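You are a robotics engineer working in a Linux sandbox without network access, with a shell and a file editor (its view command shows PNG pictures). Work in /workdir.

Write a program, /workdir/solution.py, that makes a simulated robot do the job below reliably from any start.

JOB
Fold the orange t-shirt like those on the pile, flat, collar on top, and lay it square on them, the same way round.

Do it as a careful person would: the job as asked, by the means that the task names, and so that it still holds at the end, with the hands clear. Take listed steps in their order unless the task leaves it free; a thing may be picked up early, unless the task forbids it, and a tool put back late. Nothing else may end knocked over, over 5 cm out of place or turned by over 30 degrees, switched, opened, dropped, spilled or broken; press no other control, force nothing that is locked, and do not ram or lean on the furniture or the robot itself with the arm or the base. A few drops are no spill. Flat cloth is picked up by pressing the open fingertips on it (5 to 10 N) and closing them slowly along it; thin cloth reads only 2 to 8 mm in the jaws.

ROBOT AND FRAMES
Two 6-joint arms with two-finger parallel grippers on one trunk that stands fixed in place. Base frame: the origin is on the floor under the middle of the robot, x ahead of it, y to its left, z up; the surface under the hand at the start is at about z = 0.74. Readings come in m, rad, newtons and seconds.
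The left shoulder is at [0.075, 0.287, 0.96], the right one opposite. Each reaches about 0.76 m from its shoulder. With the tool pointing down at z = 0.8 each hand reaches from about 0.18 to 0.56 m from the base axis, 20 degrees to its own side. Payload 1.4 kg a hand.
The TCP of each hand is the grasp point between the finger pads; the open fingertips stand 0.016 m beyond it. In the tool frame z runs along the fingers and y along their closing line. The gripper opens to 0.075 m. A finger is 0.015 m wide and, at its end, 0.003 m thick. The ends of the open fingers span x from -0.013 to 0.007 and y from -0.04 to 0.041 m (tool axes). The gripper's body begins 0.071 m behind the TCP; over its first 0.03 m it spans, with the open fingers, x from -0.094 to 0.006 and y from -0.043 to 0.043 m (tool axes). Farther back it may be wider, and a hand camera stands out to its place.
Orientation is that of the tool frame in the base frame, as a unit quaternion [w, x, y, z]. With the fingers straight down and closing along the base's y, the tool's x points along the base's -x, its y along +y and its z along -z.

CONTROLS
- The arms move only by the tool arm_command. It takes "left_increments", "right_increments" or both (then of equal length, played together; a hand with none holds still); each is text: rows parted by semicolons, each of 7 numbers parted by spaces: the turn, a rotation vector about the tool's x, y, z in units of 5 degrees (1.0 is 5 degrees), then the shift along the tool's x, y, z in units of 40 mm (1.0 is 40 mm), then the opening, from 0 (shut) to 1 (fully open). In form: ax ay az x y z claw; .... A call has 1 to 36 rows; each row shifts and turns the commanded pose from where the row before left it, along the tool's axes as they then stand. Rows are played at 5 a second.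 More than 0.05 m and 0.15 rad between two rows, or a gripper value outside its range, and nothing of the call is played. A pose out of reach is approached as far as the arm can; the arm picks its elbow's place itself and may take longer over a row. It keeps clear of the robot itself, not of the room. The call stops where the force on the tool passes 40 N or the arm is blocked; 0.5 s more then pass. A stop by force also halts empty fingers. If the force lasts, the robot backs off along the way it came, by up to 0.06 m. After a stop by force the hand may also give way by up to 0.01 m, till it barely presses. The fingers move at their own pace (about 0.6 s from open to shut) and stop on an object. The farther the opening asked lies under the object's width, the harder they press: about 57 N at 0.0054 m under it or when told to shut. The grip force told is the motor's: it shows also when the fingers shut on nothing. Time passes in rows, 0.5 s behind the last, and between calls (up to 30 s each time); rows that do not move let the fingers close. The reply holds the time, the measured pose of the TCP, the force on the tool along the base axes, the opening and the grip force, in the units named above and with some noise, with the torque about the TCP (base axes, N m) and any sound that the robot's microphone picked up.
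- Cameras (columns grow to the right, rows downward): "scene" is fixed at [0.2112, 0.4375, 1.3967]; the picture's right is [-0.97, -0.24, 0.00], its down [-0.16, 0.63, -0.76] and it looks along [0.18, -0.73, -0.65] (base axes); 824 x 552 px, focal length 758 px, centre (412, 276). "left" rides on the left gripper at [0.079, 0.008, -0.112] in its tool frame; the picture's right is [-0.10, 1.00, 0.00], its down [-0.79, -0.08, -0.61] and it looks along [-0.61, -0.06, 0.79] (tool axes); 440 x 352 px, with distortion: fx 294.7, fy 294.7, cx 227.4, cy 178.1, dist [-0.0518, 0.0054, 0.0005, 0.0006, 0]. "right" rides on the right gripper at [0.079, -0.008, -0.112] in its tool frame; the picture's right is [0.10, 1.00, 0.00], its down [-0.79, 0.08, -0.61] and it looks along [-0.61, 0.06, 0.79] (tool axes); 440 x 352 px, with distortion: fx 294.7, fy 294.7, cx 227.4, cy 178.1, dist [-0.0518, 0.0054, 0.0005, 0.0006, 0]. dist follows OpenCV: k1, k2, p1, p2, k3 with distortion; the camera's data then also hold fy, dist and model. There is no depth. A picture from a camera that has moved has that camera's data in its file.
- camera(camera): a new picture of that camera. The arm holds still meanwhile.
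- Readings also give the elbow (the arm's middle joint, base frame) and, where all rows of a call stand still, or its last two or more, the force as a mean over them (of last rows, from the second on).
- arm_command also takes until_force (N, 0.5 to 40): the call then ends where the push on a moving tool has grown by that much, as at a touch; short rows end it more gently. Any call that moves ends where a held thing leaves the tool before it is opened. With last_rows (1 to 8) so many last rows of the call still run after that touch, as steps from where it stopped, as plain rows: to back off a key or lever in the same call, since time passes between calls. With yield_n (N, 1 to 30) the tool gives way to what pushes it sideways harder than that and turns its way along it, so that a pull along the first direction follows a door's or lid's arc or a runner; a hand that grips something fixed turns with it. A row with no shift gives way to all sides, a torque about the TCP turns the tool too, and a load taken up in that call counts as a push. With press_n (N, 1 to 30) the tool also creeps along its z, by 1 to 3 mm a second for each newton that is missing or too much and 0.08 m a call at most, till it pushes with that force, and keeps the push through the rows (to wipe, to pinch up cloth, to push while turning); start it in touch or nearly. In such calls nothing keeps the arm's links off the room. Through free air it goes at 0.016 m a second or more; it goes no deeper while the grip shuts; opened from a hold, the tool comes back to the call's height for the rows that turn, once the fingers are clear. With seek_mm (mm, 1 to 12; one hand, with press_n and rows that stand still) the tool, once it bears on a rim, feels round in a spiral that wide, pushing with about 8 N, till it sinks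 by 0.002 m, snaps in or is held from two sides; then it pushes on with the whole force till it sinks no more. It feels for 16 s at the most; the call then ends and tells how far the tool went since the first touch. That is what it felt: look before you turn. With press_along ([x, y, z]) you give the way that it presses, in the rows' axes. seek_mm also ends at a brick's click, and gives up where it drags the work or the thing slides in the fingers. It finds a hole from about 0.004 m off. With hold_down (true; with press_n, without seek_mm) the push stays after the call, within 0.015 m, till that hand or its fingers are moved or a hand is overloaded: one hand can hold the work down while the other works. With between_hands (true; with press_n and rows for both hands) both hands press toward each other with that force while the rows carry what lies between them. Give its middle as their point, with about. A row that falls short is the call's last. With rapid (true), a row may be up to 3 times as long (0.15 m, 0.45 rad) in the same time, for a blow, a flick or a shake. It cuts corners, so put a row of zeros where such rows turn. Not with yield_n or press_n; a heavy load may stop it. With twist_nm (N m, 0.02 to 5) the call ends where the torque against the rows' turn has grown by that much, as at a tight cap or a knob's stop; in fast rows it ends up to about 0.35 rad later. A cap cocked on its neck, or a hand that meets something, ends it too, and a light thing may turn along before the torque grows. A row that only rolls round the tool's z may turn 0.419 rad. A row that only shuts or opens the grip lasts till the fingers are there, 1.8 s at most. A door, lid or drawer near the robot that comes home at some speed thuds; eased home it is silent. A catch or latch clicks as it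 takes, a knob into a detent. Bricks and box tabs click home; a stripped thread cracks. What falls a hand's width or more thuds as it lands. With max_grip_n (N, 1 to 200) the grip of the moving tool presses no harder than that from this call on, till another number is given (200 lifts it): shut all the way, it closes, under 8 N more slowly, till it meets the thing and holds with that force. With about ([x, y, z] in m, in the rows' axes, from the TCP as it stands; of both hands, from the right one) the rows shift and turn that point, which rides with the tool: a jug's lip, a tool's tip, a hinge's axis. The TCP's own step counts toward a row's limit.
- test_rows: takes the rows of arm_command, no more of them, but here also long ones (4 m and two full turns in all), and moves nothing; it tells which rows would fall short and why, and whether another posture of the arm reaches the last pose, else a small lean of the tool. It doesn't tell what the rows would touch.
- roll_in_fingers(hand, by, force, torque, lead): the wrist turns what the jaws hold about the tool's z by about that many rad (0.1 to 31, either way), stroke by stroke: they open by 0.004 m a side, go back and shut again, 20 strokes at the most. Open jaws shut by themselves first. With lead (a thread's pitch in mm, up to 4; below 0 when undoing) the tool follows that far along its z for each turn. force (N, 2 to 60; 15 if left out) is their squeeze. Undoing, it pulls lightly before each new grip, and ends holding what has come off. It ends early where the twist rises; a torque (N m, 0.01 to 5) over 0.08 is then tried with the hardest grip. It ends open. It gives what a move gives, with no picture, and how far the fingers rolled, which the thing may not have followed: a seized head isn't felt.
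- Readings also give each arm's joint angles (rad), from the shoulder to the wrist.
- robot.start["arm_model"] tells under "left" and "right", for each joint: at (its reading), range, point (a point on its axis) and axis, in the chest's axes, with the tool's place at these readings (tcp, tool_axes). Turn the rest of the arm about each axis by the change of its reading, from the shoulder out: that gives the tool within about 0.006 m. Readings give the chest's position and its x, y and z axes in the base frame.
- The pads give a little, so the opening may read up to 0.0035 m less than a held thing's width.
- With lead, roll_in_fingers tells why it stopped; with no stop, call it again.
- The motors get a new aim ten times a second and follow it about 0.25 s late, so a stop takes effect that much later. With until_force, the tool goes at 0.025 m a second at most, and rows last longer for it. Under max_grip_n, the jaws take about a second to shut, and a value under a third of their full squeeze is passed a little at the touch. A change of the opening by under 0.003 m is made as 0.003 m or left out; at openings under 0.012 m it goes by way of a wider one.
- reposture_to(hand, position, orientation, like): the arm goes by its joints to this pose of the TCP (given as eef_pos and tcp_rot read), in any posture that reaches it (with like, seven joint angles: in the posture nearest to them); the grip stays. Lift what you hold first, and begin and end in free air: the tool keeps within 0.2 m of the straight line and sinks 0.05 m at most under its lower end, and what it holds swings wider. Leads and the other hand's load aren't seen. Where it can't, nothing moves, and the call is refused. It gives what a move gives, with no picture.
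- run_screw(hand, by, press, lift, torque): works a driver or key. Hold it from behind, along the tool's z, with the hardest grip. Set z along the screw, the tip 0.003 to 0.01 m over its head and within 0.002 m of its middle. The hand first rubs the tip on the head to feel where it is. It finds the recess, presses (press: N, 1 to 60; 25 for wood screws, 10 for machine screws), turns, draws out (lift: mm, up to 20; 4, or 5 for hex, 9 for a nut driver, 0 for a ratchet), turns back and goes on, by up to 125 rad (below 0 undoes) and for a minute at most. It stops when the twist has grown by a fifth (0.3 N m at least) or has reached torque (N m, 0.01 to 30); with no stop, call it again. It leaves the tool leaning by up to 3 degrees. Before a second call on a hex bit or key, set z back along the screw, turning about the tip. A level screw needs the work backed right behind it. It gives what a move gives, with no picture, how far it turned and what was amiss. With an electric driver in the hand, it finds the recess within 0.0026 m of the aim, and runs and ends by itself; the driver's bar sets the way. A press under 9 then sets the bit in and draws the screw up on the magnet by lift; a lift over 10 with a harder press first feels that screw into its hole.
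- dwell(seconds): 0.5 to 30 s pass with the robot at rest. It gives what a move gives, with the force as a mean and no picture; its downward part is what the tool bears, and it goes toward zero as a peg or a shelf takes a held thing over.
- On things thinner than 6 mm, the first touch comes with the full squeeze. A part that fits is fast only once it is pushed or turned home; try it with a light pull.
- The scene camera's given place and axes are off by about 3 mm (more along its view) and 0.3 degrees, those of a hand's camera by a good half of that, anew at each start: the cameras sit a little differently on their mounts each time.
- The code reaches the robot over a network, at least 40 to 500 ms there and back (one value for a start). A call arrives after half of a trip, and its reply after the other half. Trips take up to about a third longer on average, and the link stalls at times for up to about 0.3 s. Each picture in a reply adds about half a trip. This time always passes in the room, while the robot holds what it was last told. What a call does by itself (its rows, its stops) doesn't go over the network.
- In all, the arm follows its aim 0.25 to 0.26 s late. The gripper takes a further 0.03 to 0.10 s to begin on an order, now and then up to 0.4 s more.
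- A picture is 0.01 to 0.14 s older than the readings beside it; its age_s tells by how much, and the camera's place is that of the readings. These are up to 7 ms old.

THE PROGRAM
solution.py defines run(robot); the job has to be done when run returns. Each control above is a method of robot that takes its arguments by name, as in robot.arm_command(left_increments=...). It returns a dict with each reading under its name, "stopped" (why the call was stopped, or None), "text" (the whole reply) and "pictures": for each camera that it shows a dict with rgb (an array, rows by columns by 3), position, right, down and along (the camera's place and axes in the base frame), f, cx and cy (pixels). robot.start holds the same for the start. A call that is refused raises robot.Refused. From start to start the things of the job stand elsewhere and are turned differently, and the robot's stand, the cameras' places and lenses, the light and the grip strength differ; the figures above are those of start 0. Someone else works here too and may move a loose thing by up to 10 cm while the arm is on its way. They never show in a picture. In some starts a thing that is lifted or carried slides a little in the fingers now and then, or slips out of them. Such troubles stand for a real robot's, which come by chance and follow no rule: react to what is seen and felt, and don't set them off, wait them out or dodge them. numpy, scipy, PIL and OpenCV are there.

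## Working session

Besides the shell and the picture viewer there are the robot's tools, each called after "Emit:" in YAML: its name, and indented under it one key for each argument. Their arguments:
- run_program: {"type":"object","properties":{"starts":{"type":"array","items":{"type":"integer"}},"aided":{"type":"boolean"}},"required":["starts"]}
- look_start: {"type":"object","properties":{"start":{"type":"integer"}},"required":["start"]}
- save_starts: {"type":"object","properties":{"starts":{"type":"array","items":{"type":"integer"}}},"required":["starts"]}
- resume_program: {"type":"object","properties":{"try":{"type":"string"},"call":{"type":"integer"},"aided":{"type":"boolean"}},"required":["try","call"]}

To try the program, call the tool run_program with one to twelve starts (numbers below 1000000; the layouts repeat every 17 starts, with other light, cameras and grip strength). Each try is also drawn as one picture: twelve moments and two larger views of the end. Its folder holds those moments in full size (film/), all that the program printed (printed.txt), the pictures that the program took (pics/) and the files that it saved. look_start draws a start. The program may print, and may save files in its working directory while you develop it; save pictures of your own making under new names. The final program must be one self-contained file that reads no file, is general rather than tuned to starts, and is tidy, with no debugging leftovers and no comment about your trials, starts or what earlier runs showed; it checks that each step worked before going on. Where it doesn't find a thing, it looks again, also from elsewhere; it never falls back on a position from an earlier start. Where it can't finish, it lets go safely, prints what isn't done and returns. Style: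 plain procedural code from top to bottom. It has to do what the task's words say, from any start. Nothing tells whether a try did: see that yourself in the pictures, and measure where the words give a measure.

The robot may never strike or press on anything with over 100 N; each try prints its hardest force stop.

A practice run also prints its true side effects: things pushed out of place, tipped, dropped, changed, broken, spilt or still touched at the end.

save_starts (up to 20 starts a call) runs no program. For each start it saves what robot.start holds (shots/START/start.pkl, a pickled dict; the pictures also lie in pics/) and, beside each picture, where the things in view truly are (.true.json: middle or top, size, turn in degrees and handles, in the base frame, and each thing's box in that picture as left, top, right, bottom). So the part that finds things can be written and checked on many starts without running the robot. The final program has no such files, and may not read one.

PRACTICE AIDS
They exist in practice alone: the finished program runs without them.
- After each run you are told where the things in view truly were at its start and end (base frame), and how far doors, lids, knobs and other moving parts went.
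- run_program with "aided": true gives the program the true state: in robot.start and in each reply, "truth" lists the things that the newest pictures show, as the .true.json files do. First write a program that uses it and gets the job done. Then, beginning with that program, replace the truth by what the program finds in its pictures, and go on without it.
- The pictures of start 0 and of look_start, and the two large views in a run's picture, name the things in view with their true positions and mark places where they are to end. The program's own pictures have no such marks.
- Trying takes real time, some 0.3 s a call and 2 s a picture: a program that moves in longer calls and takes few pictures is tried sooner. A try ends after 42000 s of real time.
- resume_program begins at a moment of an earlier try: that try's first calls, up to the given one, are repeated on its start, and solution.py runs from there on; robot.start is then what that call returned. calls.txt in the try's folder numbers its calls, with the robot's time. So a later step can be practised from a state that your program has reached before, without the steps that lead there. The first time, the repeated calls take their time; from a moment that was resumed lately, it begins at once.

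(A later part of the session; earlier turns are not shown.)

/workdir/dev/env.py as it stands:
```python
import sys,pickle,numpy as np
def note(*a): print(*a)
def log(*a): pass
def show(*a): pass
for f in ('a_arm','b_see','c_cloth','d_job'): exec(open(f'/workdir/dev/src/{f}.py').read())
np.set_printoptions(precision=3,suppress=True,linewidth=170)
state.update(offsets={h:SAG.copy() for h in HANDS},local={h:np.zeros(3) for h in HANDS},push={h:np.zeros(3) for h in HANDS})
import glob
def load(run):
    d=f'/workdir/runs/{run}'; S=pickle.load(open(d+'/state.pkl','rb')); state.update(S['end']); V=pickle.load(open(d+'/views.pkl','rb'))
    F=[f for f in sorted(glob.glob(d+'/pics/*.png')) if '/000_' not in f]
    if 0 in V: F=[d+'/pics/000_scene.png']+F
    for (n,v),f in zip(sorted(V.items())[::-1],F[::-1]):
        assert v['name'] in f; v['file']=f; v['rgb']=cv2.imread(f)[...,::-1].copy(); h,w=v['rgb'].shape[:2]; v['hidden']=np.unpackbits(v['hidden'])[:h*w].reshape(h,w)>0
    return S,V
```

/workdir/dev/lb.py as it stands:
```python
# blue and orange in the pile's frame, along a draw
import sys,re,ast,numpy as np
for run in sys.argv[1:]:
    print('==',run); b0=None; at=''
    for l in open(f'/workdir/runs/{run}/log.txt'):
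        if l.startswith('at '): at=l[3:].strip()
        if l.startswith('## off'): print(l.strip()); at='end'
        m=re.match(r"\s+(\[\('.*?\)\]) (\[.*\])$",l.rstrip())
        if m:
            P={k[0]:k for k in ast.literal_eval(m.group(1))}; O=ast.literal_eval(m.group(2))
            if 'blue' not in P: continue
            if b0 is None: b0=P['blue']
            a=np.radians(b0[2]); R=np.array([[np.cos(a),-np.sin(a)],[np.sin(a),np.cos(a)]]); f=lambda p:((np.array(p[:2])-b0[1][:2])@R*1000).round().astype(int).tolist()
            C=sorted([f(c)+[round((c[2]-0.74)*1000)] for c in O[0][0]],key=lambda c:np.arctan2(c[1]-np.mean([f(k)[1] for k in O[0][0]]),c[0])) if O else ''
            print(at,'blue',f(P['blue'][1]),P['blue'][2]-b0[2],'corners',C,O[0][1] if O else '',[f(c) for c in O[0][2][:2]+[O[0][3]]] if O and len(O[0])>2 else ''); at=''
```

View /tmp/f.png

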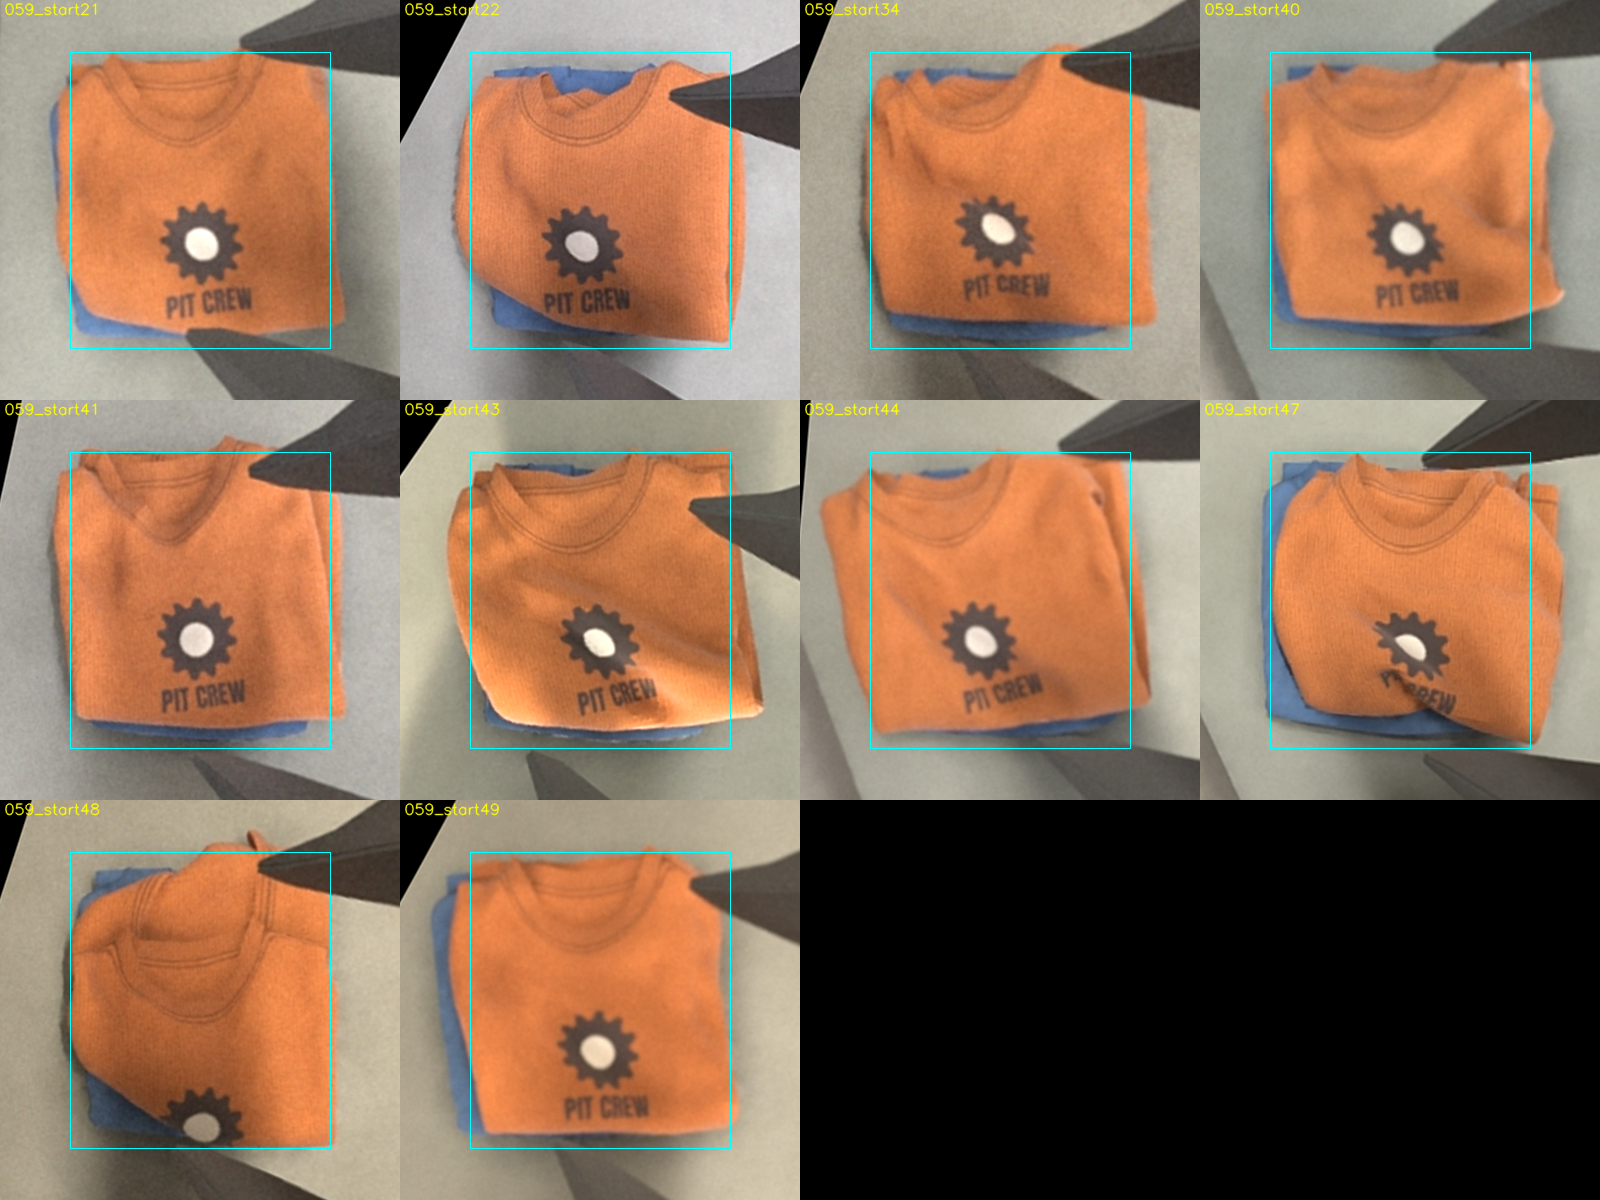

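```bash
cd /workdir/dev; for r in $(ls ../runs | grep 059_); do python3 lb.py $r | grep -E "^(==|end)" | cut -c1-220; done; cat ../runs/059_start41/printed.txt | tail -12; ls ../runs/059_start41; ls ../runs/059_start41/pics | tail -8
```

```text
== 059_start21
end blue [0, 0] 0.0 corners [[-115, -391, 22], [104, -397, 2], [107, -183, 3], [-127, -177, 21]] 0.783 [[99, -239], [105, -338], [92, -288]]
end blue [1, 20] 3.0 corners [[-98, -116, 54], [114, -108, 10], [112, 99, 53], [-87, 92, 44]] 0.827 [[106, 49], [118, -68], [113, 7]]
== 059_start22
end blue [0, 0] 0.0 corners [[-87, -385, 29], [135, -389, 12], [138, -183, 2], [-88, -177, 8]] 0.781 [[137, -244], [129, -328], [130, -269]]
end blue [0, 0] 0.0 corners [[-90, -377, 27], [135, -393, 12], [138, -181, 12], [-73, -167, 19]] 0.784 [[142, -244], [131, -331], [134, -265]]
end blue [0, 0] 0.0 corners [[-112, -104, 58], [102, -117, 33], [104, 93, 45], [-57, 103, 57]] 0.824 [[46, -8], [100, -62], [90, 2]]
== 059_start33
== 059_start34
end blue [0, 0] 0.0 corners [[-117, -376, 14], [98, -410, 10], [139, -212, 2], [-86, -159, 7]] 0.778 [[119, -278], [100, -344], [114, -282]]
end blue [0, 0] 0.0 corners [[-98, -124, 67], [118, -111, 28], [98, 100, 49], [-92, 89, 51]] 0.824 [[66, -12], [105, -58], [100, 16]]
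== 059_start40
end blue [0, 0] 0.0 corners [[-118, -383, 14], [115, -394, 6], [121, -189, 12], [-103, -170, 25]] 0.779 [[117, -262], [114, -337], [102, -279]]
end blue [3, 13] 0.0 corners [[-76, -140, 44], [131, -119, 6], [87, 113, 49], [-99, 80, 56]] 0.822 [[90, 9], [125, -92], [107, 15]]
== 059_start41
end blue [0, 0] 0.0 corners [[-137, -353, 11], [77, -419, 2], [136, -223, 3], [-82, -149, 17]] 0.781 [[107, -289], [88, -370], [87, -307]]
end blue [0, 1] 0.0 corners [[-97, -117, 53], [119, -112, 24], [118, 100, 47], [-98, 98, 58]] 0.825 [[117, 37], [125, -67], [112, 27]]
== 059_start42
== 059_start43
end blue [0, 0] 0.0 corners [[-142, -388, 17], [92, -376, 7], [72, -151, 2], [-157, -181, 12]] 0.778 [[74, -212], [81, -320], [68, -259]]
end blue [0, 0] 0.0 corners [[-90, -130, 65], [126, -107, 42], [102, 103, 45], [-100, 73, 55]] 0.826 [[100, 61], [118, -56], [97, 26]]
== 059_start44
end blue [0, 0] 0.0 corners [[-101, -401, 13], [118, -397, 9], [111, -197, 3], [-106, -172, 12]] 0.782 [[122, -246], [114, -337], [98, -272]]
end blue [0, 0] 0.0 corners [[-101, -401, 13], [119, -398, 9], [112, -197, 2], [-101, -171, 13]] 0.788 [[123, -247], [115, -339], [102, -255]]
end blue [0, 0] 0.0 corners [[-91, -118, 71], [120, -101, 53], [76, 139, 65], [-108, 102, 65]] 0.825 [[108, 93], [113, -51], [98, 48]]
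== 059_start47
end blue [0, 0] 0.0 corners [[-61, -396, 13], [172, -387, 2], [164, -187, 3], [-56, -171, 22]] 0.782 [[156, -242], [170, -331], [159, -297]]
end blue [3, 17] -1.0 corners [[-119, -118, 44], [109, -141, 9], [104, 71, 49], [-89, 73, 53]] 0.834 [[92, 21], [113, -107], [99, -15]]
== 059_start48
end blue [0, 0] 0.0 corners [[-146, -380, 7], [131, -385, 10], [144, -187, 10], [-134, -167, 22]] 0.781 [[133, -255], [126, -322], [27, -277]]
end blue [0, 1] 1.0 corners [[-119, -113, 49], [144, -91, 5], [78, 90, 55], [-57, 93, 61]] 0.825 [[93, 10], [148, -51], [47, 10]]
== 059_start49
end blue [0, 0] 0.0 corners [[-112, -388, 11], [117, -365, 7], [93, -154, 5], [-132, -176, 8]] 0.776 [[96, -229], [106, -302], [89, -267]]
end blue [4, 34] 4.0 corners [[-96, -119, 34], [124, -98, 2], [111, 104, 52], [-108, 90, 57]] 0.822 [[112, 50], [124, -55], [107, 13]]
[76] off [  -0.116   -0.16  -175.755]
[83] off [ -0.013  -0.012 -27.331]
[90] off [ -0.009  -0.008 -22.305]
[97] off [ -0.008  -0.007 -21.889]
[104] off [ -0.005  -0.004 -18.095]
[111] off [ -0.005  -0.004 -16.188]
[119] off gap 0.0067
[130] off pile [0.011 0.003 2.382] [0.224 0.228]
calls.txt
film
film.png
log.pkl
log.txt
pics
printed.txt
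solution.py
state.pkl
views.pkl
158_left.json
158_left.png
162_left.json
162_left.png
163_left.json
163_left.png
167_left.json
167_left.png
```

```bash
cd /workdir/dev; ls ../runs | sed 's/_start.*//' | uniq -c | awk '{printf "%s(%s) ",$2,$1}'; echo; cat src/x50.py | tail -36; cat src/x53.py; for r in 047 048 049 050 051 052 053 054 055 056 057 058; do python3 lb.py ${r}_start45 | tail -1 | cut -c1-200; done
```

```text
002(1) 003(1) 004(1) 005(1) 006(3) 007(1) 008(1) 009(1) 010(1) 011(1) 012(1) 013(1) 014(1) 015(1) 016(1) 017(1) 018(1) 019(1) 020(1) 021(1) 022(1) 023(1) 024(1) 025(1) 026(1) 027(1) 028(12) 029(6) 030(6) 031(6) 032(1) 033(1) 034(1) 035(1) 036(1) 037(1) 038(1) 039(1) 040(1) 041(6) 042(6) 043(1) 044(1) 045(1) 046(12) 047(1) 048(1) 049(1) 050(1) 051(1) 052(1) 053(1) 054(1) 055(1) 056(1) 057(1) 058(1) 059(12) 
def side_pose(frame, d, others, hand='right', z=0.8):
    mount = orthonormal(np.array([[-0.1 * SIDE[hand], 1, 0], [-0.79, -0.08 * SIDE[hand], -0.61],[-0.61, -0.06 * SIDE[hand], 0.79]]).T)
    dd,el,r,roll=(a.ravel() for a in np.meshgrid(np.radians(d+np.degrees(frame[2])+np.arange(-40,41,10)),np.radians(np.arange(10,56,5)),[0.24,0.28,0.32,0.36,0.4],np.radians(np.arange(0,360,15))))
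    off=np.c_[np.cos(dd)*np.cos(el),np.sin(dd)*np.cos(el),np.sin(el)]; cam=np.r_[frame[:2],z]+r[:,None]*off; along=-off
    down=unit(-UP+along*along[:,2:]); down=down*np.cos(roll)[:,None]+np.cross(along,down)*np.sin(roll)[:,None]
    axes=np.stack([np.cross(down,along),down,along],-1)@mount.T; places=cam-axes@np.array([0.079,0.008*SIDE[hand],-0.112])
    f,b=strains(hand,places,axes,OPEN); ang=joints(hand,places,axes)[0]
    good=(f<-0.004).all(1)&(np.abs(ang[:,3:])<[1.42,1.4,1.93]).all(1)&(places[:,0]>0.2)&((b[0][...,2]-b[1]).min(1)>0.8)
    for pose in others: good[good]=overlaps((b[0][good],b[1]),balls_of(OTHER[hand],*pose)).max(-1)<-0.01
    k=np.where(good,-el-1.0*np.abs(wrapped(dd-np.radians(d)-frame[2]))-0.05*np.abs(wrapped(roll))-r,-99).argmax()
    log('side',good.sum(),np.degrees([dd[k],el[k],roll[k]]),r[k]); return places[k],axes[k],OPEN
def job():
    shirt,pile=state['shirt'],state['pile']
    frame, place = shirt["frame"], pile["frame"]
    yaw = np.degrees(place[2])
    held = np.array([0.02, shirt["outline"][1, 1] - 0.054])
    grasp = plan_pinches({"left": (placed(held, frame), np.degrees(frame[2]) - 90)}, OPEN)["left"]
    start, end = within(grasp["spot"], place), held + [0, 0.016]
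    line = held[0] - 0.014 - 0.22 * within(frame, place)[0]
    def goal(across, height):
        along = np.interp(across, [start[1], start[1] + 0.08, end[1] - 0.06, end[1]], [start[0], line, line, end[0]])
        return np.r_[placed([along, across], place), TABLE + height], tool(yaw), 0.0
    lift = [(start[1] - 0.01, 0.045), (start[1] - 0.01, 0.08), (start[1] + 0.015, 0.12), (-0.17, 0.12), (-0.14, 0.12)]
    cross = [(across, 0.12) for across in np.arange(-0.11, 0.02, 0.03)] + [(end[1] - 0.04, 0.095), (end[1] - 0.02, 0.065)]
    path = plan({"left": [goal(*point) for point in lift + cross + [(end[1], 0.06)] * 2]})["left"]
    side=side_pose(np.r_[placed([-0.03,-0.1],place),place[2]],200,path+[pinch_pose(grasp,TABLE)])
    travel(poses_for({"left": goal_over(grasp, 0.11)})|{'right':side})
    move({"left": hover(grasp, 0.05)})
    pinch({"left": grasp})
    show('right')
    move({"left": [pinch_pose(grasp, TABLE + 0.015, 0.0)] + path[:3]}, 0.02); show('right')
    move({"left": path[3:5]}, 0.02); show('right')
    for k in range(5,len(path)-1):
        move({"left": path[k:k+1]}, 0.005); show('right')
    show('left')
# (across, along from the end, height, tilt, step)
WAY=[(-0.14,-.025,.115,(35,-8),.02),(-0.1,-.025,.11,(35,-8),.005),(-0.06,-.025,.098,(35,-8),.005),(-0.02,-.025,.088,(35,-8),.005),(0.01,-.022,.082,(35,-8),.002),(0.03,-.018,.078,(35,-8),.002),(0.05,-.012,.072,(30,-5),.002),(0.078,0,.068,(22,0),.002),(0.074,.008,.095,(-10,28),.004),(0.083,.006,.066,(0,20),.004),(0.09,-.002,.052,(0,0),.004)]
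ALONG=0.02
def job():
    shirt,pile=state['shirt'],state['pile']
    frame, place = shirt["frame"], pile["frame"]
    yaw = np.degrees(place[2])
    held = np.array([ALONG, shirt["outline"][1, 1] - 0.05])
    grasp = plan_pinches({"left": (placed(held, frame), np.degrees(frame[2]) - 90)}, OPEN)["left"]
    start = within(grasp["spot"], place)
    extra = - 0.22 * within(placed([0, -0.1], frame), place)[0]
    def goal(across, along, height, tilt=(0,0)):
        return np.r_[placed([held[0]+along+extra*np.interp(across,[-0.2,-0.14,0,0.06],[0,1,1,0]), across], place), TABLE + height], tool(yaw,np.hypot(*tilt),yaw-np.degrees(np.arctan2(*tilt))), 0.0
    a=start[0]-held[0]
    lift = [(start[1] - 0.01, a, 0.045), (start[1] - 0.01, a, 0.08, (15,0)), (start[1] + 0.015, a, 0.11, (30,0))]
    path = plan({"left": [goal(*point[:4]) for point in lift + WAY]})["left"]
    travel(poses_for({"left": goal_over(grasp, 0.11)}))
    move({"left": hover(grasp, 0.05)})
    pinch({"left": grasp}, 0.065 * np.sum((grasp["spot"] - shoulder("left")[:2]) ** 2) - 0.004)
    move({"left": [pinch_pose(grasp, TABLE + 0.015, 0.0)] + path[:3]}, 0.02)
    for k,w in enumerate(WAY):
        move({"left": path[3+k:4+k]}, w[4])
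        if w[0] in (0.03,0.078,0.074,0.083,0.09): log('at',w); show('left')
    tip, axes, _ = goal(*WAY[-1][:4])
    move(plan({"left": [(tip + 0.024 * heading(yaw + 90) + high * UP, axes, 0.052) for high in (0, 0.005, 0.03, 0.08)]}), 0.03)
    shirt = see_folded(pile["seen at"], place[2], pile); note("off", "pile", offset_from(shirt["frame"], pile["frame"]), shirt["outline"][2] * 2); show('left')
    inspect(place,dirs=(60,))
end blue [0, 1] 0.0 corners [[-97, -115, 57], [113, -93, 48], [78, 120, 74], [-101, 96, 52]] 0.833 
end blue [0, 3] 0.0 corners [[-106, -114, 64], [121, -100, 38], [78, 110, 59], [-106, 84, 48]] 0.824 [[97, 44], [107, -42], [96, 23]]
end blue [0, 1] 0.0 corners [[-109, -116, 60], [122, -101, 43], [80, 110, 56], [-119, 93, 59]] 0.821 [[91, 41], [105, -45], [92, 20]]
end blue [0, 0] 0.0 corners [[-89, -120, 58], [140, -87, 38], [83, 114, 60], [-98, 92, 56]] 0.83 [[110, 53], [122, -38], [107, 30]]
end blue [5, 33] 0.0 corners [[-118, -109, 38], [107, -106, 4], [105, 85, 52], [-108, 100, 58]] 0.826 [[96, 37], [99, -66], [100, 7]]
end blue [0, 3] 0.0 corners [[-118, -106, 60], [114, -105, 41], [83, 111, 65], [-108, 106, 58]] 0.825 [[95, 49], [100, -47], [92, 22]]
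end blue [0, 0] 0.0 corners [[-119, -90, 58], [114, -102, 46], [84, 116, 73], [-99, 119, 50]] 0.826 [[103, 51], [102, -40], [95, 29]]
end blue [2, 39] 2.0 corners [[-114, -117, 26], [107, -112, 13], [97, 90, 53], [-121, 87, 60]] 0.824 [[100, 41], [101, -73], [96, 10]]
end blue [0, 0] 0.0 corners [[-105, -96, 60], [128, -76, 44], [81, 128, 55], [-109, 114, 52]] 0.821 [[82, 60], [107, -19], [97, 42]]
end blue [2, 21] 2.0 corners [[-118, -113, 56], [107, -102, 20], [102, 103, 49], [-69, 68, 63]] 0.831 [[105, 50], [99, -63], [98, 12]]
end blue [-2, 15] 4.0 corners [[-84, -125, 53], [135, -73, 29], [75, 121, 78], [-117, 80, 60]] 0.824 [[104, 64], [121, -27], [97, 37]]
end blue [0, 0] 0.0 corners [[-93, -103, 59], [136, -76, 45], [85, 127, 74], [-99, 105, 51]] 0.825 [[117, 74], [121, -25], [109, 35]]
```

```bash
cd /workdir/dev; python3 fin.py /tmp/f.png 400 '04[7-9]_start45' '05[0-8]_start45'; nproc; free -g | head -2; which gcc cc g++ clang tcc; python3 -c "import numba" ; python3 -c "import mujoco"; pip list 2>/dev/null | head -40
```

```text
2
               total        used        free      shared  buff/cache   available
Mem:               3           0           3           0           0           3which: no gcc in (/usr/local/sbin:/usr/local/bin:/usr/sbin:/usr/bin:/sbin:/bin)
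which: no cc in (/usr/local/sbin:/usr/local/bin:/usr/sbin:/usr/bin:/sbin:/bin)
which: no g++ in (/usr/local/sbin:/usr/local/bin:/usr/sbin:/usr/bin:/sbin:/bin)
which: no clang in (/usr/local/sbin:/usr/local/bin:/usr/sbin:/usr/bin:/sbin:/bin)
which: no tcc in (/usr/local/sbin:/usr/local/bin:/usr/sbin:/usr/bin:/sbin:/bin)
Traceback (most recent call last):
  File "<string>", line 1, in <module>
    import numba
ModuleNotFoundError: No module named 'numba'
```

View /tmp/f.png

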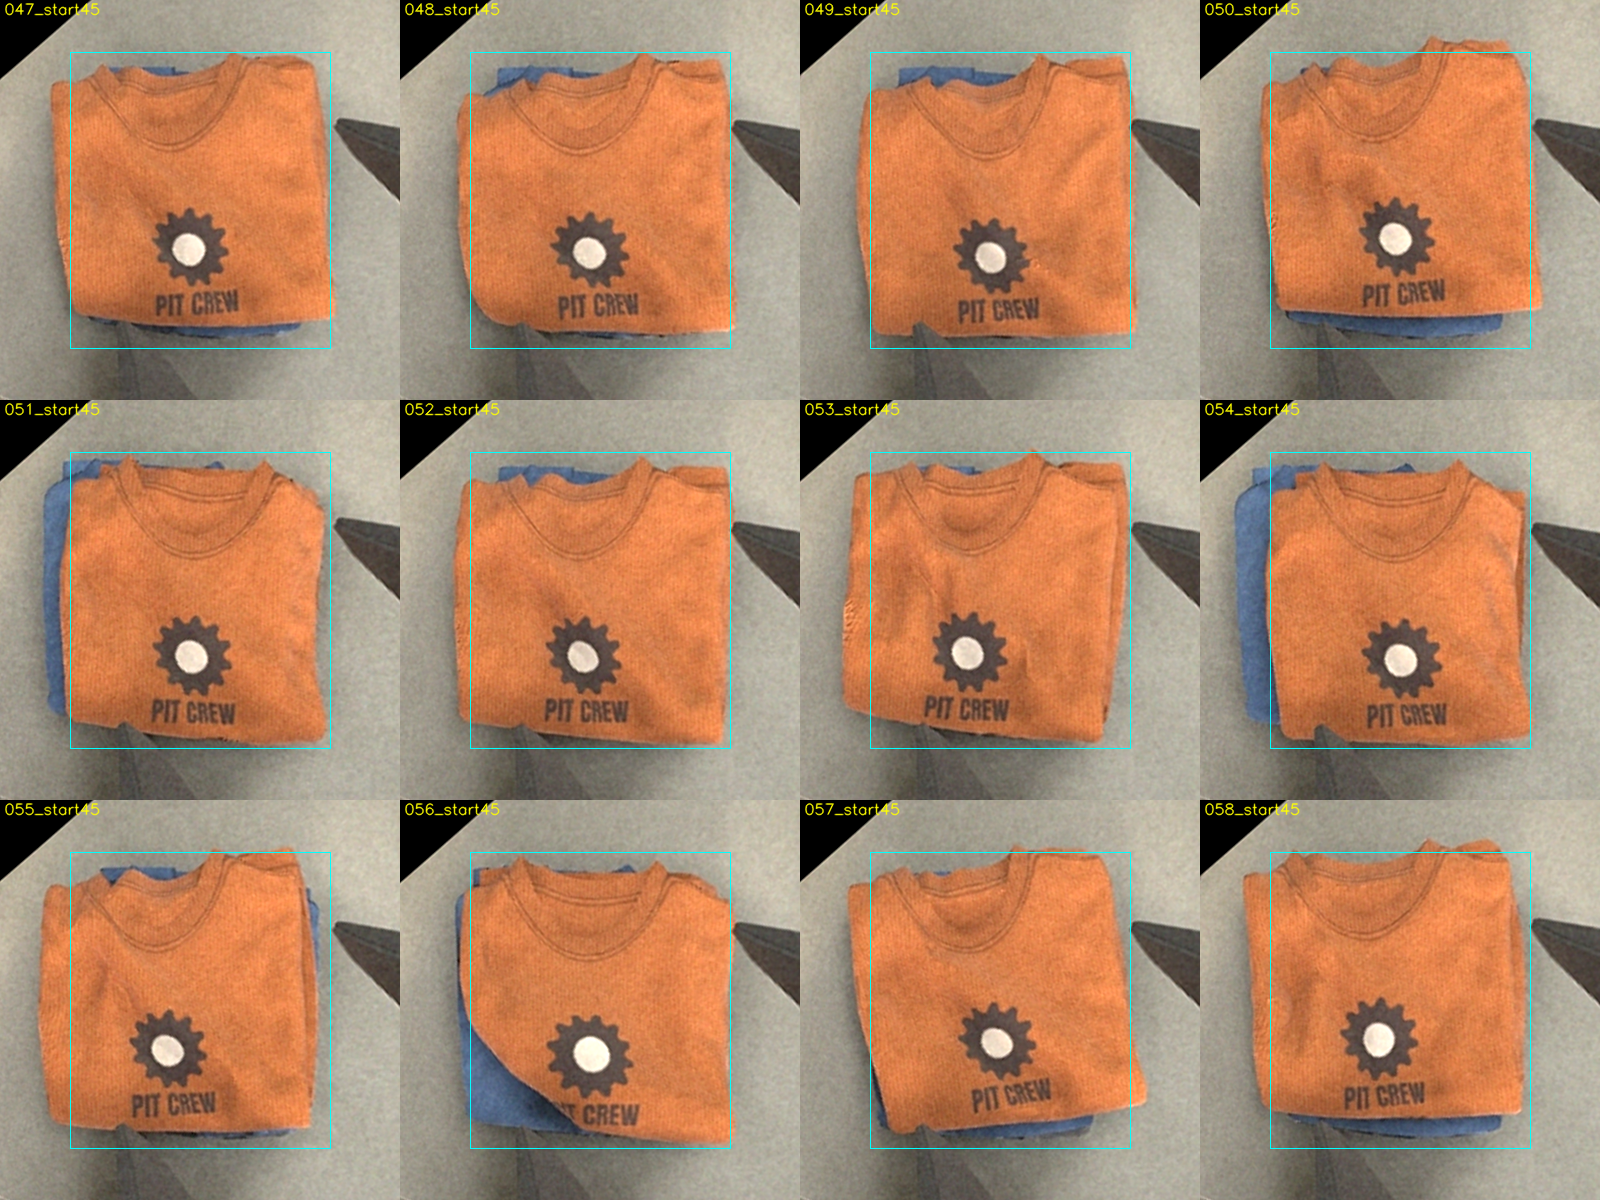

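```bash
cd /workdir/runs; grep -l -i "push_back\|push back\|nudge" */solution.py | head; ls 059_start41/film 059_start41/pics | tr '\n' ' '; grep -h "^ *\[(" 059_start41/log.txt | tail -1; python3 - <<'P'
import json,glob
f=sorted(glob.glob('/workdir/shots/*/*/*.true.json')+glob.glob('/workdir/shots/*/*.true.json'))[0]; print(f); print(json.dumps(json.load(open(f)))[:1800])
P
```

```text
031_start13/solution.py
031_start14/solution.py
031_start2/solution.py
031_start4/solution.py
031_start6/solution.py
031_start9/solution.py
032_start14/solution.py
033_start14/solution.py
034_start14/solution.py
035_start14/solution.py
059_start41/film: 00_0s.png 01_18s.png 02_42s.png 03_60s.png 04_73s.png 05_97s.png 06_116s.png 07_146s.png 08_170s.png 09_200s.png 10_251s.png 11_288s.png  059_start41/pics: 000_left.json 000_left.png 000_right.json 000_right.png 000_scene.json 000_scene.png 003_left.json 003_left.png 006_left.json 006_left.png 010_right.json 010_right.png 013_right.json 013_right.png 017_left.json 017_left.png 019_left.json 019_left.png 025_right.json 025_right.png 031_left.json 031_left.png 042_left.json 042_left.png 046_right.json 046_right.png 049_scene.json 049_scene.png 053_left.json 053_left.png 059_right.json 059_right.png 070_left.json 070_left.png 074_right.json 074_right.png 077_scene.json 077_scene.png 080_left.json 080_left.png 081_right.json 081_right.png 093_left.json 093_left.png 096_right.json 096_right.png 099_scene.json 099_scene.png 107_left.json 107_left.png 116_left.json 116_left.png 124_left.json 124_left.png 132_left.json 132_left.png 140_left.json 140_left.png 143_left.json 143_left.png 146_left.json 146_left.png 153_left.json 153_left.png 155_left.json 155_left.png 158_left.json 158_left.png 162_left.json 162_left.png 163_left.json 163_left.png 167_left.json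 167_left.png      [('blue', [0.435, 0.428, 0.771], 1.0, 0), ('grey', [0.435, 0.429, 0.75], 0.0, 0)] [([[0.34, 0.308, 0.793], [0.556, 0.317, 0.764], [0.551, 0.529, 0.787], [0.335, 0.523, 0.798]], 0.825, [[0.551, 0.466, 0.792], [0.561, 0.362, 0.789], [0.457, 0.468, 0.805], [0.422, 0.424, 0.793]], [0.547, 0.456, 0.791])]
/workdir/shots/0/pics/000_left.true.json
{"time_s": 0.0, "things": [{"name": "orange t-shirt", "centre": [0.457, -0.049, 0.742], "corners": [[0.573, -0.328, 0.743], [0.594, 0.221, 0.743], [0.205, 0.144, 0.742], [0.19, -0.221, 0.742]], "top_z": 0.748, "own_corners": [[0.19, -0.221, 0.742], [0.205, 0.144, 0.742], [0.594, 0.221, 0.743], [0.573, -0.328, 0.743]], "lies_open": 1.0, "neck": [0.681, -0.057, 0.742], "box": [-4, -9, 308, 271]}, {"name": "folded blue t-shirt", "centre": [0.383, 0.349, 0.771], "size": [0.215, 0.244, 0.021], "yaw": -95.0, "tilt": 0, "foot_top_z": [0.761, 0.781], "box": [346, 31, 461, 200]}, {"name": "folded grey t-shirt", "centre": [0.383, 0.346, 0.75], "size": [0.215, 0.244, 0.021], "yaw": -96.0, "tilt": 0, "foot_top_z": [0.738, 0.762], "box": [341, 23, 461, 177]}]}
```

```bash
cd /workdir/runs; grep -n -i -A14 "def .*\(push_back\|nudge\)" 035_start14/solution.py | head -60; for r in 043_* 044_* 045_* 049_start45 050_start45 053_start45 055_start45; do echo "== $r"; awk '/^def inspect/{f=1} f' $r/solution.py | grep -v "^RESUME" | tail -n +13 | grep -n -i "WAY=\|push\|back" | cut -c1-330; done
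```

```text
940:def nudge(frame, goal):
941-    """Slide and turn the shirt on the pile."""
942-    shift, angle = goal[:2] - frame[:2], wrapped(goal[2] - frame[2])
943-    shift = shift + 0.012 * unit(shift) * (np.linalg.norm(shift) > 0.008)
944-    angle = 1.03 * angle + np.clip(0.2 * angle, -0.05, 0.05)
945-    slide([np.r_[frame[:2] + share * shift, share * angle] for share in np.linspace(0, 1, max(4, int(abs(angle) / 0.14) + 2))],
946-          PILE_TOP + 0.003, frame[2])
947-
948-
949-# ---------------------------------------------------------------- the job
950-
951-def offset_from(frame, goal):
952-    """How far a frame lies off a goal: along it, across it, and in degrees."""
953-    along, across = placed(frame[:2] - goal[:2], np.array([0, 0, -goal[2], 1]))
954-    return np.array([along, across, np.degrees(wrapped(frame[2] - goal[2]))])
== 043_start18
== 044_start18
== 045_start18
== 049_start45
3:WAY=[(-0.14,.115,35,.02),(-0.1,.11,35,.005),(-0.06,.095,35,.005),(-0.02,.085,35,.005),(0.01,.08,35,.002),(0.03,.075,35,.002),(0.05,.07,30,.002),(0.072,.065,20,.002),(0.09,.055,12,.002)]
== 050_start45
3:WAY=[(-0.14,-.028,.115,35,.02),(-0.1,-.028,.115,35,.005),(-0.06,-.028,.11,35,.005),(-0.02,-.022,.10,35,.005),(0.01,-.01,.095,35,.002),(0.03,0.003,.095,35,.002),(0.05,.018,.095,30,.002),(0.07,.022,.085,20,.002),(0.08,.014,.062,15,.002),(0.09,0,.055,12,.002)]
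== 053_start45
3:WAY=[(-0.14,-.028,.12,0,.02),(-0.1,-.028,.12,10,.005),(-0.06,-.028,.115,30,.005),(-0.02,-.028,.108,38,.005),(0.01,-.028,.102,38,.002),(0.04,-.026,.10,36,.002),(0.06,-.02,.10,30,.002),(0.072,-.012,.10,25,.002),(0.061,0,.135,-10,.004),(0.075,0.004,.10,-5,.004),(0.084,.004,.07,0,.004),(0.09,0.004,.052,0,.004)]
== 055_start45
3:WAY=[(-0.14,-.025,.12,15,.02),(-0.1,-.025,.115,30,.005),(-0.06,-.025,.11,32,.005),(-0.02,-.025,.105,32,.005),(0.01,-.025,.10,32,.002),(0.045,-.02,.10,32,.002),(0.062,-.012,.095,26,.002),(0.075,-.004,.07,10,.002),(0.085,0,.054,0,.002),(0.115,0.002,.052,0,.002),(0.088,0.002,.05,10,.002)]
```

```bash
cd /workdir/dev; python3 t23.py /tmp/p.png 059_start42:l:0 059_start42:r:0 059_start33:l:0 059_start33:r:0 059_start48:l:0 059_start48:r:0 059_start34:l:0 059_start34:r:0 059_start41:l:0 059_start41:r:0 059_start21:l:0 059_start21:r:0 059_start49:l:0 059_start49:r:0 059_start43:r:0; grep -h -A26 -m1 "travel<fold_in_half" ../runs/059_start42/log.txt | cut -c1-170; grep -h -B3 -m1 "travel<fold_in_half" ../runs/059_start42/log.txt | cut -c1-170
```

```text
[60] travel<fold_in_half<attempt t=126.6 w=1145 n=14 l tip=[0.658 0.061 0.817] err=[ 1. -0.  0.] F=[-6.  1. -0.] gap=0.0549 gf=0
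[60] travel<fold_in_half<attempt t=126.6 w=1145 n=14 r tip=[ 0.619 -0.136  0.811] err=[ 2. -1.  3.] F=[-4. -1.  1.] gap=0.0545 gf=0
[61] fold_in_half<attempt<fold t=127.8 w=1146 n=2 l tip=[0.655 0.062 0.776] err=[-2.  1. -2.] F=[ 1. -1.  1.] gap=0.0549 gf=0
[61] fold_in_half<attempt<fold t=127.8 w=1146 n=2 r tip=[ 0.616 -0.138  0.771] err=[-1. -2.  1.] F=[-6. -1.  1.] gap=0.0545 gf=0
[62] settle<fold_in_half<attempt camera {'camera': 'left'} w=1146
## settle left [3. 2.] 0.89 94
[63] settle<fold_in_half<attempt camera {'camera': 'right'} w=1148
## settle right [-5.  1.] 0.87 94
[64] pinch<fold_in_half<attempt t=130.1 w=1180 n=3 l tip=[0.651 0.059 0.746] err=[-1. -0.  2.] F=[-5.  1.  3.] gap=0.0549 gf=0
[64] pinch<fold_in_half<attempt t=130.1 w=1180 n=3 r tip=[ 0.619 -0.136  0.739] err=[-0.  0.  6.] F=[-3. -1.  6.] gap=0.0545 gf=0
   touch left -0.2 0.004
   touch right 1.2 0.004
[65] pinch<fold_in_half<attempt t=131.2 w=1204 n=1 l tip=[0.653 0.058 0.745] err=[ 0. -2.  6.] F=[-6.  2.  5.] gap=0.0549 gf=0
   touch left -1.4 0.009
[66] pinch<fold_in_half<attempt t=133.7 w=1308 n=9 l tip=[0.639 0.041 0.747] err=[15. -4. 11.] F=[5. 1. 7.] gap=0.0017 gf=35
[66] pinch<fold_in_half<attempt t=133.7 w=1308 n=9 r tip=[ 0.611 -0.117  0.736] err=[17.  1.  8.] F=[ 2. -1.  5.] gap=0.0025 gf=45
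[67] fold_in_half<attempt<fold t=134.7 w=1368 n=1 l tip=[0.639 0.039 0.75 ] err=[ 5. -2.  4.] F=[-4.  3.  2.] gap=0.0017 gf=35
[67] fold_in_half<attempt<fold t=134.7 w=1368 n=1 r tip=[ 0.612 -0.115  0.741] err=[ 6. -0.  3.] F=[-5. -2. -0.] gap=0.0025 gf=44
[68] fold_in_half<attempt<fold t=137.6 w=1494 n=23 l tip=[0.594 0.049 0.808] err=[329. -38.  48.] F=[0. 0. 0.] gap=0.0 gf=15
[68] fold_in_half<attempt<fold t=137.6 w=1494 n=23 r tip=[ 0.567 -0.111  0.802] err=[324. -42.  41.] F=[ 0.  1. -1.] gap=0.0023 gf=44
## !! ['stopped in row 5 (left hand): the held thing left the tool; the commanded pose is now the measured one']
[69] let_go<attempt<fold t=139.6 w=1558 n=5 l tip=[0.599 0.047 0.835] err=[ 5. -2. -2.] F=[ 1. -1. -1.] gap=0.03 gf=0
[70] let_go<attempt<fold t=140.7 w=1598 n=2 l tip=[0.601 0.047 0.903] err=[ 8. -2.  6.] F=[-5.  2. -1.] gap=0.03 gf=0
[71] let_go<attempt<fold t=142.6 w=1638 n=5 r tip=[ 0.572 -0.111  0.83 ] err=[ 4.  0. -2.] F=[-0. -0. -0.] gap=0.0302 gf=0
[72] let_go<attempt<fold t=143.8 w=1639 n=2 r tip=[ 0.574 -0.11   0.89 ] err=[ 6.  1. -1.] F=[ 0.  0. -0.] gap=0.0302 gf=0
[73] travel<park<let_go t=147.2 w=1641 n=13 l tip=[0.311 0.456 0.935] err=[-0. -1.  0.] F=[2. 1. 0.] gap=0.0747 gf=0
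[73] travel<park<let_go t=147.2 w=1641 n=13 r tip=[ 0.297 -0.449  0.931] err=[ 3. -1. -0.] F=[ 2. -2. -0.] gap=0.0749 gf=0
     [('blue', [0.303, 0.45, 0.771], 14.0, 0), ('grey', [0.306, 0.457, 0.75], 13.0, 0)] [([[0.637, -0.134, 0.746], [0.664, 0.056, 0.744], [0.193, 0.111, 0.748], [0.172, -
   pinch left [0.628 0.046] change -359 lean 0.0 tilt -39.0
   pinch right [ 0.611 -0.107] change 0 lean -0.0 tilt -26.0
[60] travel<fold_in_half<attempt t=126.6 w=1145 n=14 l tip=[0.658 0.061 0.817] err=[ 1. -0.  0.] F=[-6.  1. -0.] gap=0.0549 gf=0
```

View /tmp/p.png

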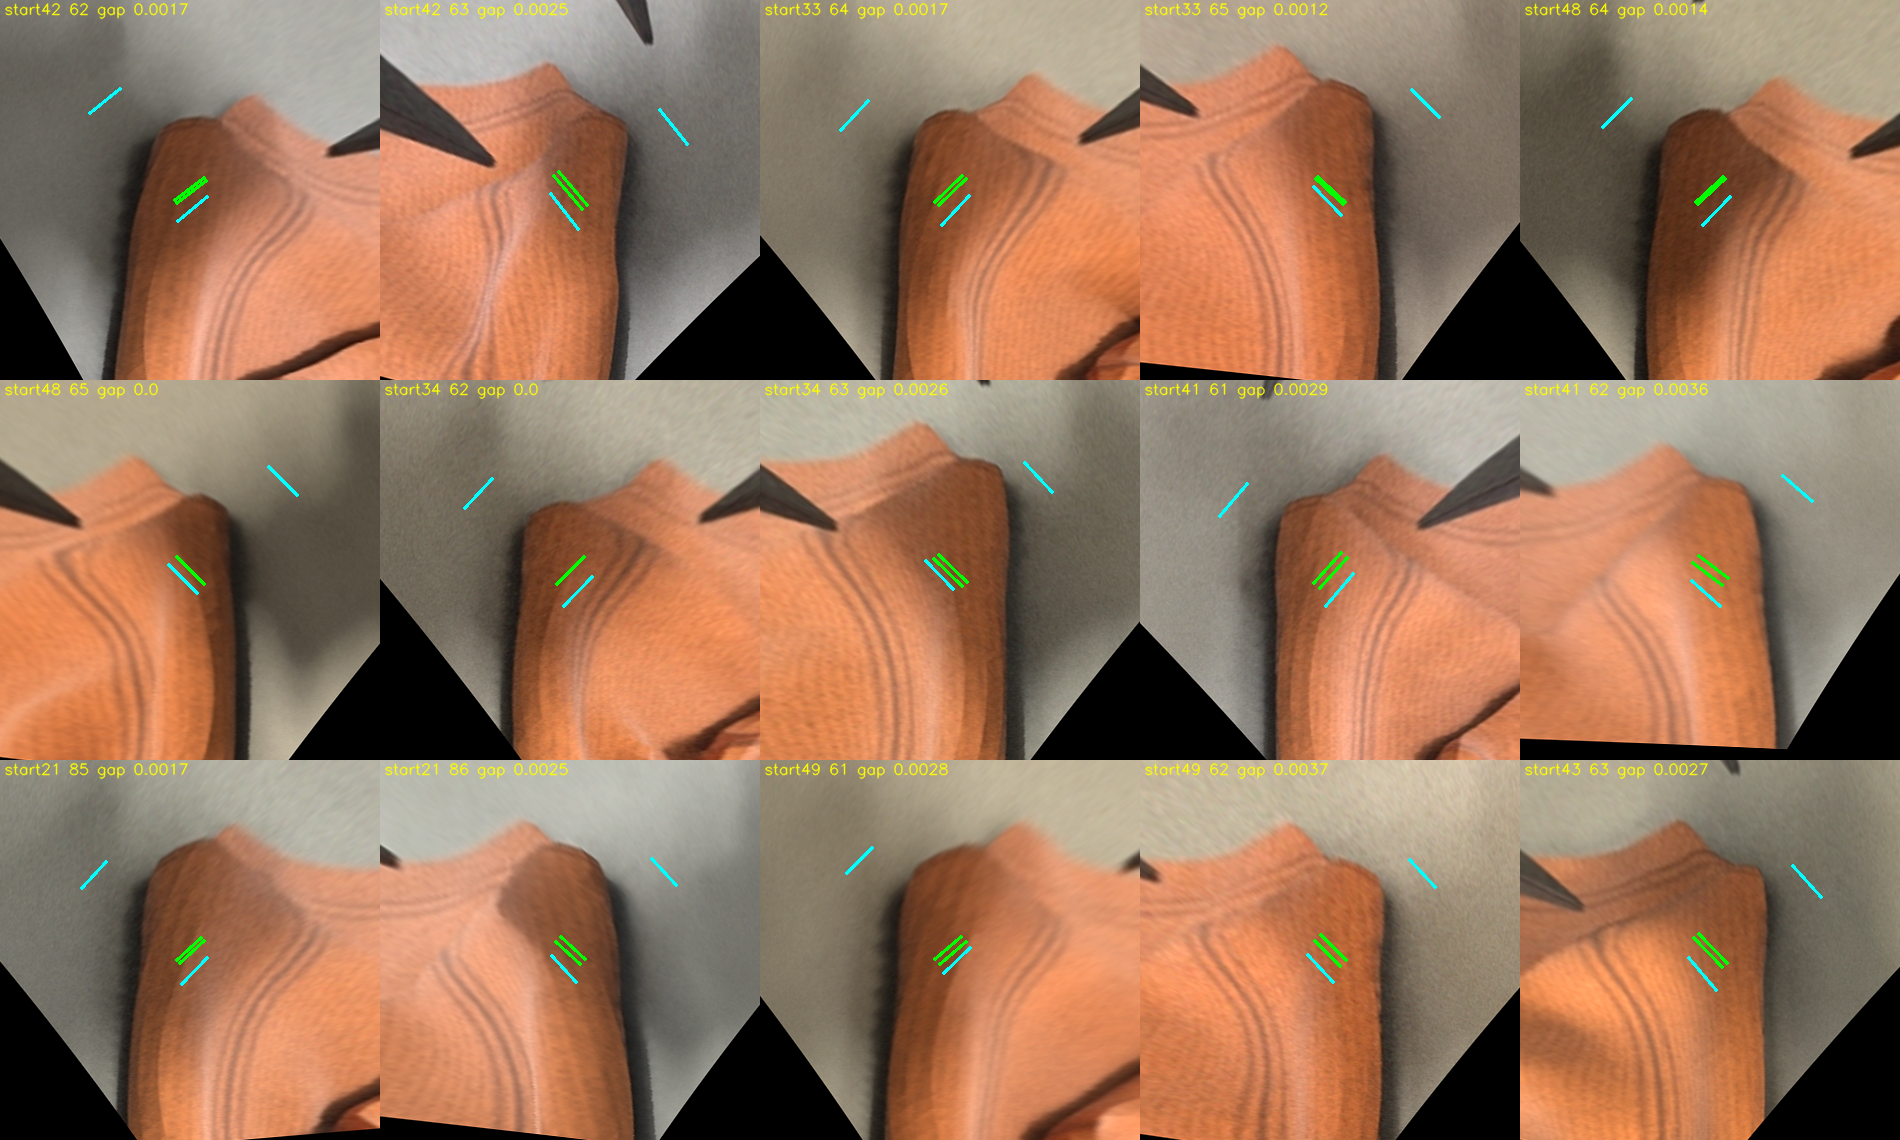

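```bash
cd /workdir/dev; cat env.py; cat t18.py; cat t24.py
```

```text
import sys,pickle,numpy as np
def note(*a): print(*a)
def log(*a): pass
def show(*a): pass
for f in ('a_arm','b_see','c_cloth','d_job'): exec(open(f'/workdir/dev/src/{f}.py').read())
np.set_printoptions(precision=3,suppress=True,linewidth=170)
state.update(offsets={h:SAG.copy() for h in HANDS},local={h:np.zeros(3) for h in HANDS},push={h:np.zeros(3) for h in HANDS})
import glob
def load(run):
    d=f'/workdir/runs/{run}'; S=pickle.load(open(d+'/state.pkl','rb')); state.update(S['end']); V=pickle.load(open(d+'/views.pkl','rb'))
    F=[f for f in sorted(glob.glob(d+'/pics/*.png')) if '/000_' not in f]
    if 0 in V: F=[d+'/pics/000_scene.png']+F
    for (n,v),f in zip(sorted(V.items())[::-1],F[::-1]):
        assert v['name'] in f; v['file']=f; v['rgb']=cv2.imread(f)[...,::-1].copy(); h,w=v['rgb'].shape[:2]; v['hidden']=np.unpackbits(v['hidden'])[:h*w].reshape(h,w)>0
    return S,V
from env import *
import re,glob,sys
lo,hi,what=int(sys.argv[1]),int(sys.argv[2]),sys.argv[3]
for d in sorted(glob.glob('/workdir/runs/*')):
    if not lo<=int(d.split('/')[-1][:3])<=hi: continue
    try: L=pickle.load(open(d+'/log.pkl','rb')); S=pickle.load(open(d+'/state.pkl','rb'))
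    except Exception as e: continue
    if not L or len(L[0])<4: continue
    for i,(n,tag,r,cmd) in enumerate(L):
        if re.match('pinch<'+what,tag) and not (i+1<len(L) and L[i+1][1].startswith('pinch<')):
            for h in HANDS:
                if cmd[h][2]<0.001 and L[i-1][3][h][2]>0.01 and h+'_eef_pos' in r:
                    st=S[n][0]; state.update(st); state['reply']=r
                    p,R,g=true_pose(h); e=(np.array(r[h+'_eef_pos'])-cmd[h][0])*1000
                    out=(L[i-1][3][h][0]-cmd[h][0])*[1,1,0]; ax=R[:,1]*np.sign(R[:,1]@out); o=unit(ax*[1,1,0])
                    e0=(np.array(L[i-1][2][h+'_eef_pos'])-L[i-1][3][h][0])*1000
                    print(d[14:],n,h[0],tag[6:15],'near' if p[0]<0.4 else 'far ','lag %4.1f'%((e-e0)@o),'z %4.1f'%e[2],'Fz %4.1f'%r[h+'_ft_force'][2],'outer up %4.1f'%np.degrees(ax[2]),'tilt %3.0f'%np.degrees(R[2,0]),'gap %.4f'%g)
from env import *
import re,glob,sys
rows=[]
for d in [k for a in sys.argv[1:] for k in sorted(glob.glob('/workdir/runs/'+a))]:
    try: L=pickle.load(open(d+'/log.pkl','rb')); S=pickle.load(open(d+'/state.pkl','rb'))
    except Exception as e: continue
    for i,(n,tag,r,cmd) in enumerate(L):
        if tag.startswith('pinch<') and not (i+1<len(L) and L[i+1][1].startswith('pinch<')):
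            j=i
            while L[j][1].startswith('pinch<') or 'left_eef_pos' not in L[j][2]: j-=1
            for h in HANDS:
                if cmd[h][2]<0.001 and L[i-1][3][h][2]>0.01:
                    def tipe(k):
                        rr,c=L[k][2],L[k][3][h]; w,x,y,z=rr[h+'_tcp_rot']; R=Rotation.from_quat([x,y,z,w]).as_matrix()
                        return (np.array(rr[h+'_eef_pos'])+R[:,2]*0.016-c[0]-c[1][:,2]*0.016)*1000
                    e0,e1,e2=tipe(j),tipe(i-1),tipe(i); c=cmd[h]; rad=unit((c[0]-shoulder(h))*[1,1,0]); tan=np.cross(UP,rad)
                    z=c[1][:,2]; out=unit((L[i-1][3][h][0]-c[0])*[1,1,0]); ax=unit(c[1][:,1]*[1,1,0]); out=ax*np.sign(ax@out)
                    rows.append((tag[6:13]+('n' if c[0][0]<0.35 else 'f'),np.linalg.norm((c[0]-shoulder(h))[:2]),z@rad,z@tan,out@rad,out@tan,(e2-e0)[2],(e2-e0)@rad,(e2-e0)@tan,(e1-e0)[2],(e1-e0)@rad,(e1-e0)@tan,SIDE[h]))
K=np.array([r[0] for r in rows]); X=np.array([r[1:] for r in rows]); np.set_printoptions(precision=2,suppress=True,linewidth=150)
print('kind side n | r zr zt outr outt | z rad tan | touch z rad tan')
for k in sorted(set(K)):
    for s in(1,-1):
        m=(K==k)&(X[:,-1]==s)
        if m.any(): print(k,s,m.sum(),X[m].mean(0)[:-1],'sd',X[m].std(0)[5:8])
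r,zr,zt,orad,otan,z,rad,tan=X.T[:8]
for name,y,A in(('rad',rad,np.c_[z,z*zr,orad]),('tan',tan,np.c_[z*zt,otan])):
    w=np.linalg.lstsq(A,y,rcond=None)[0]; print(name,w,np.std(y-A@w))
```

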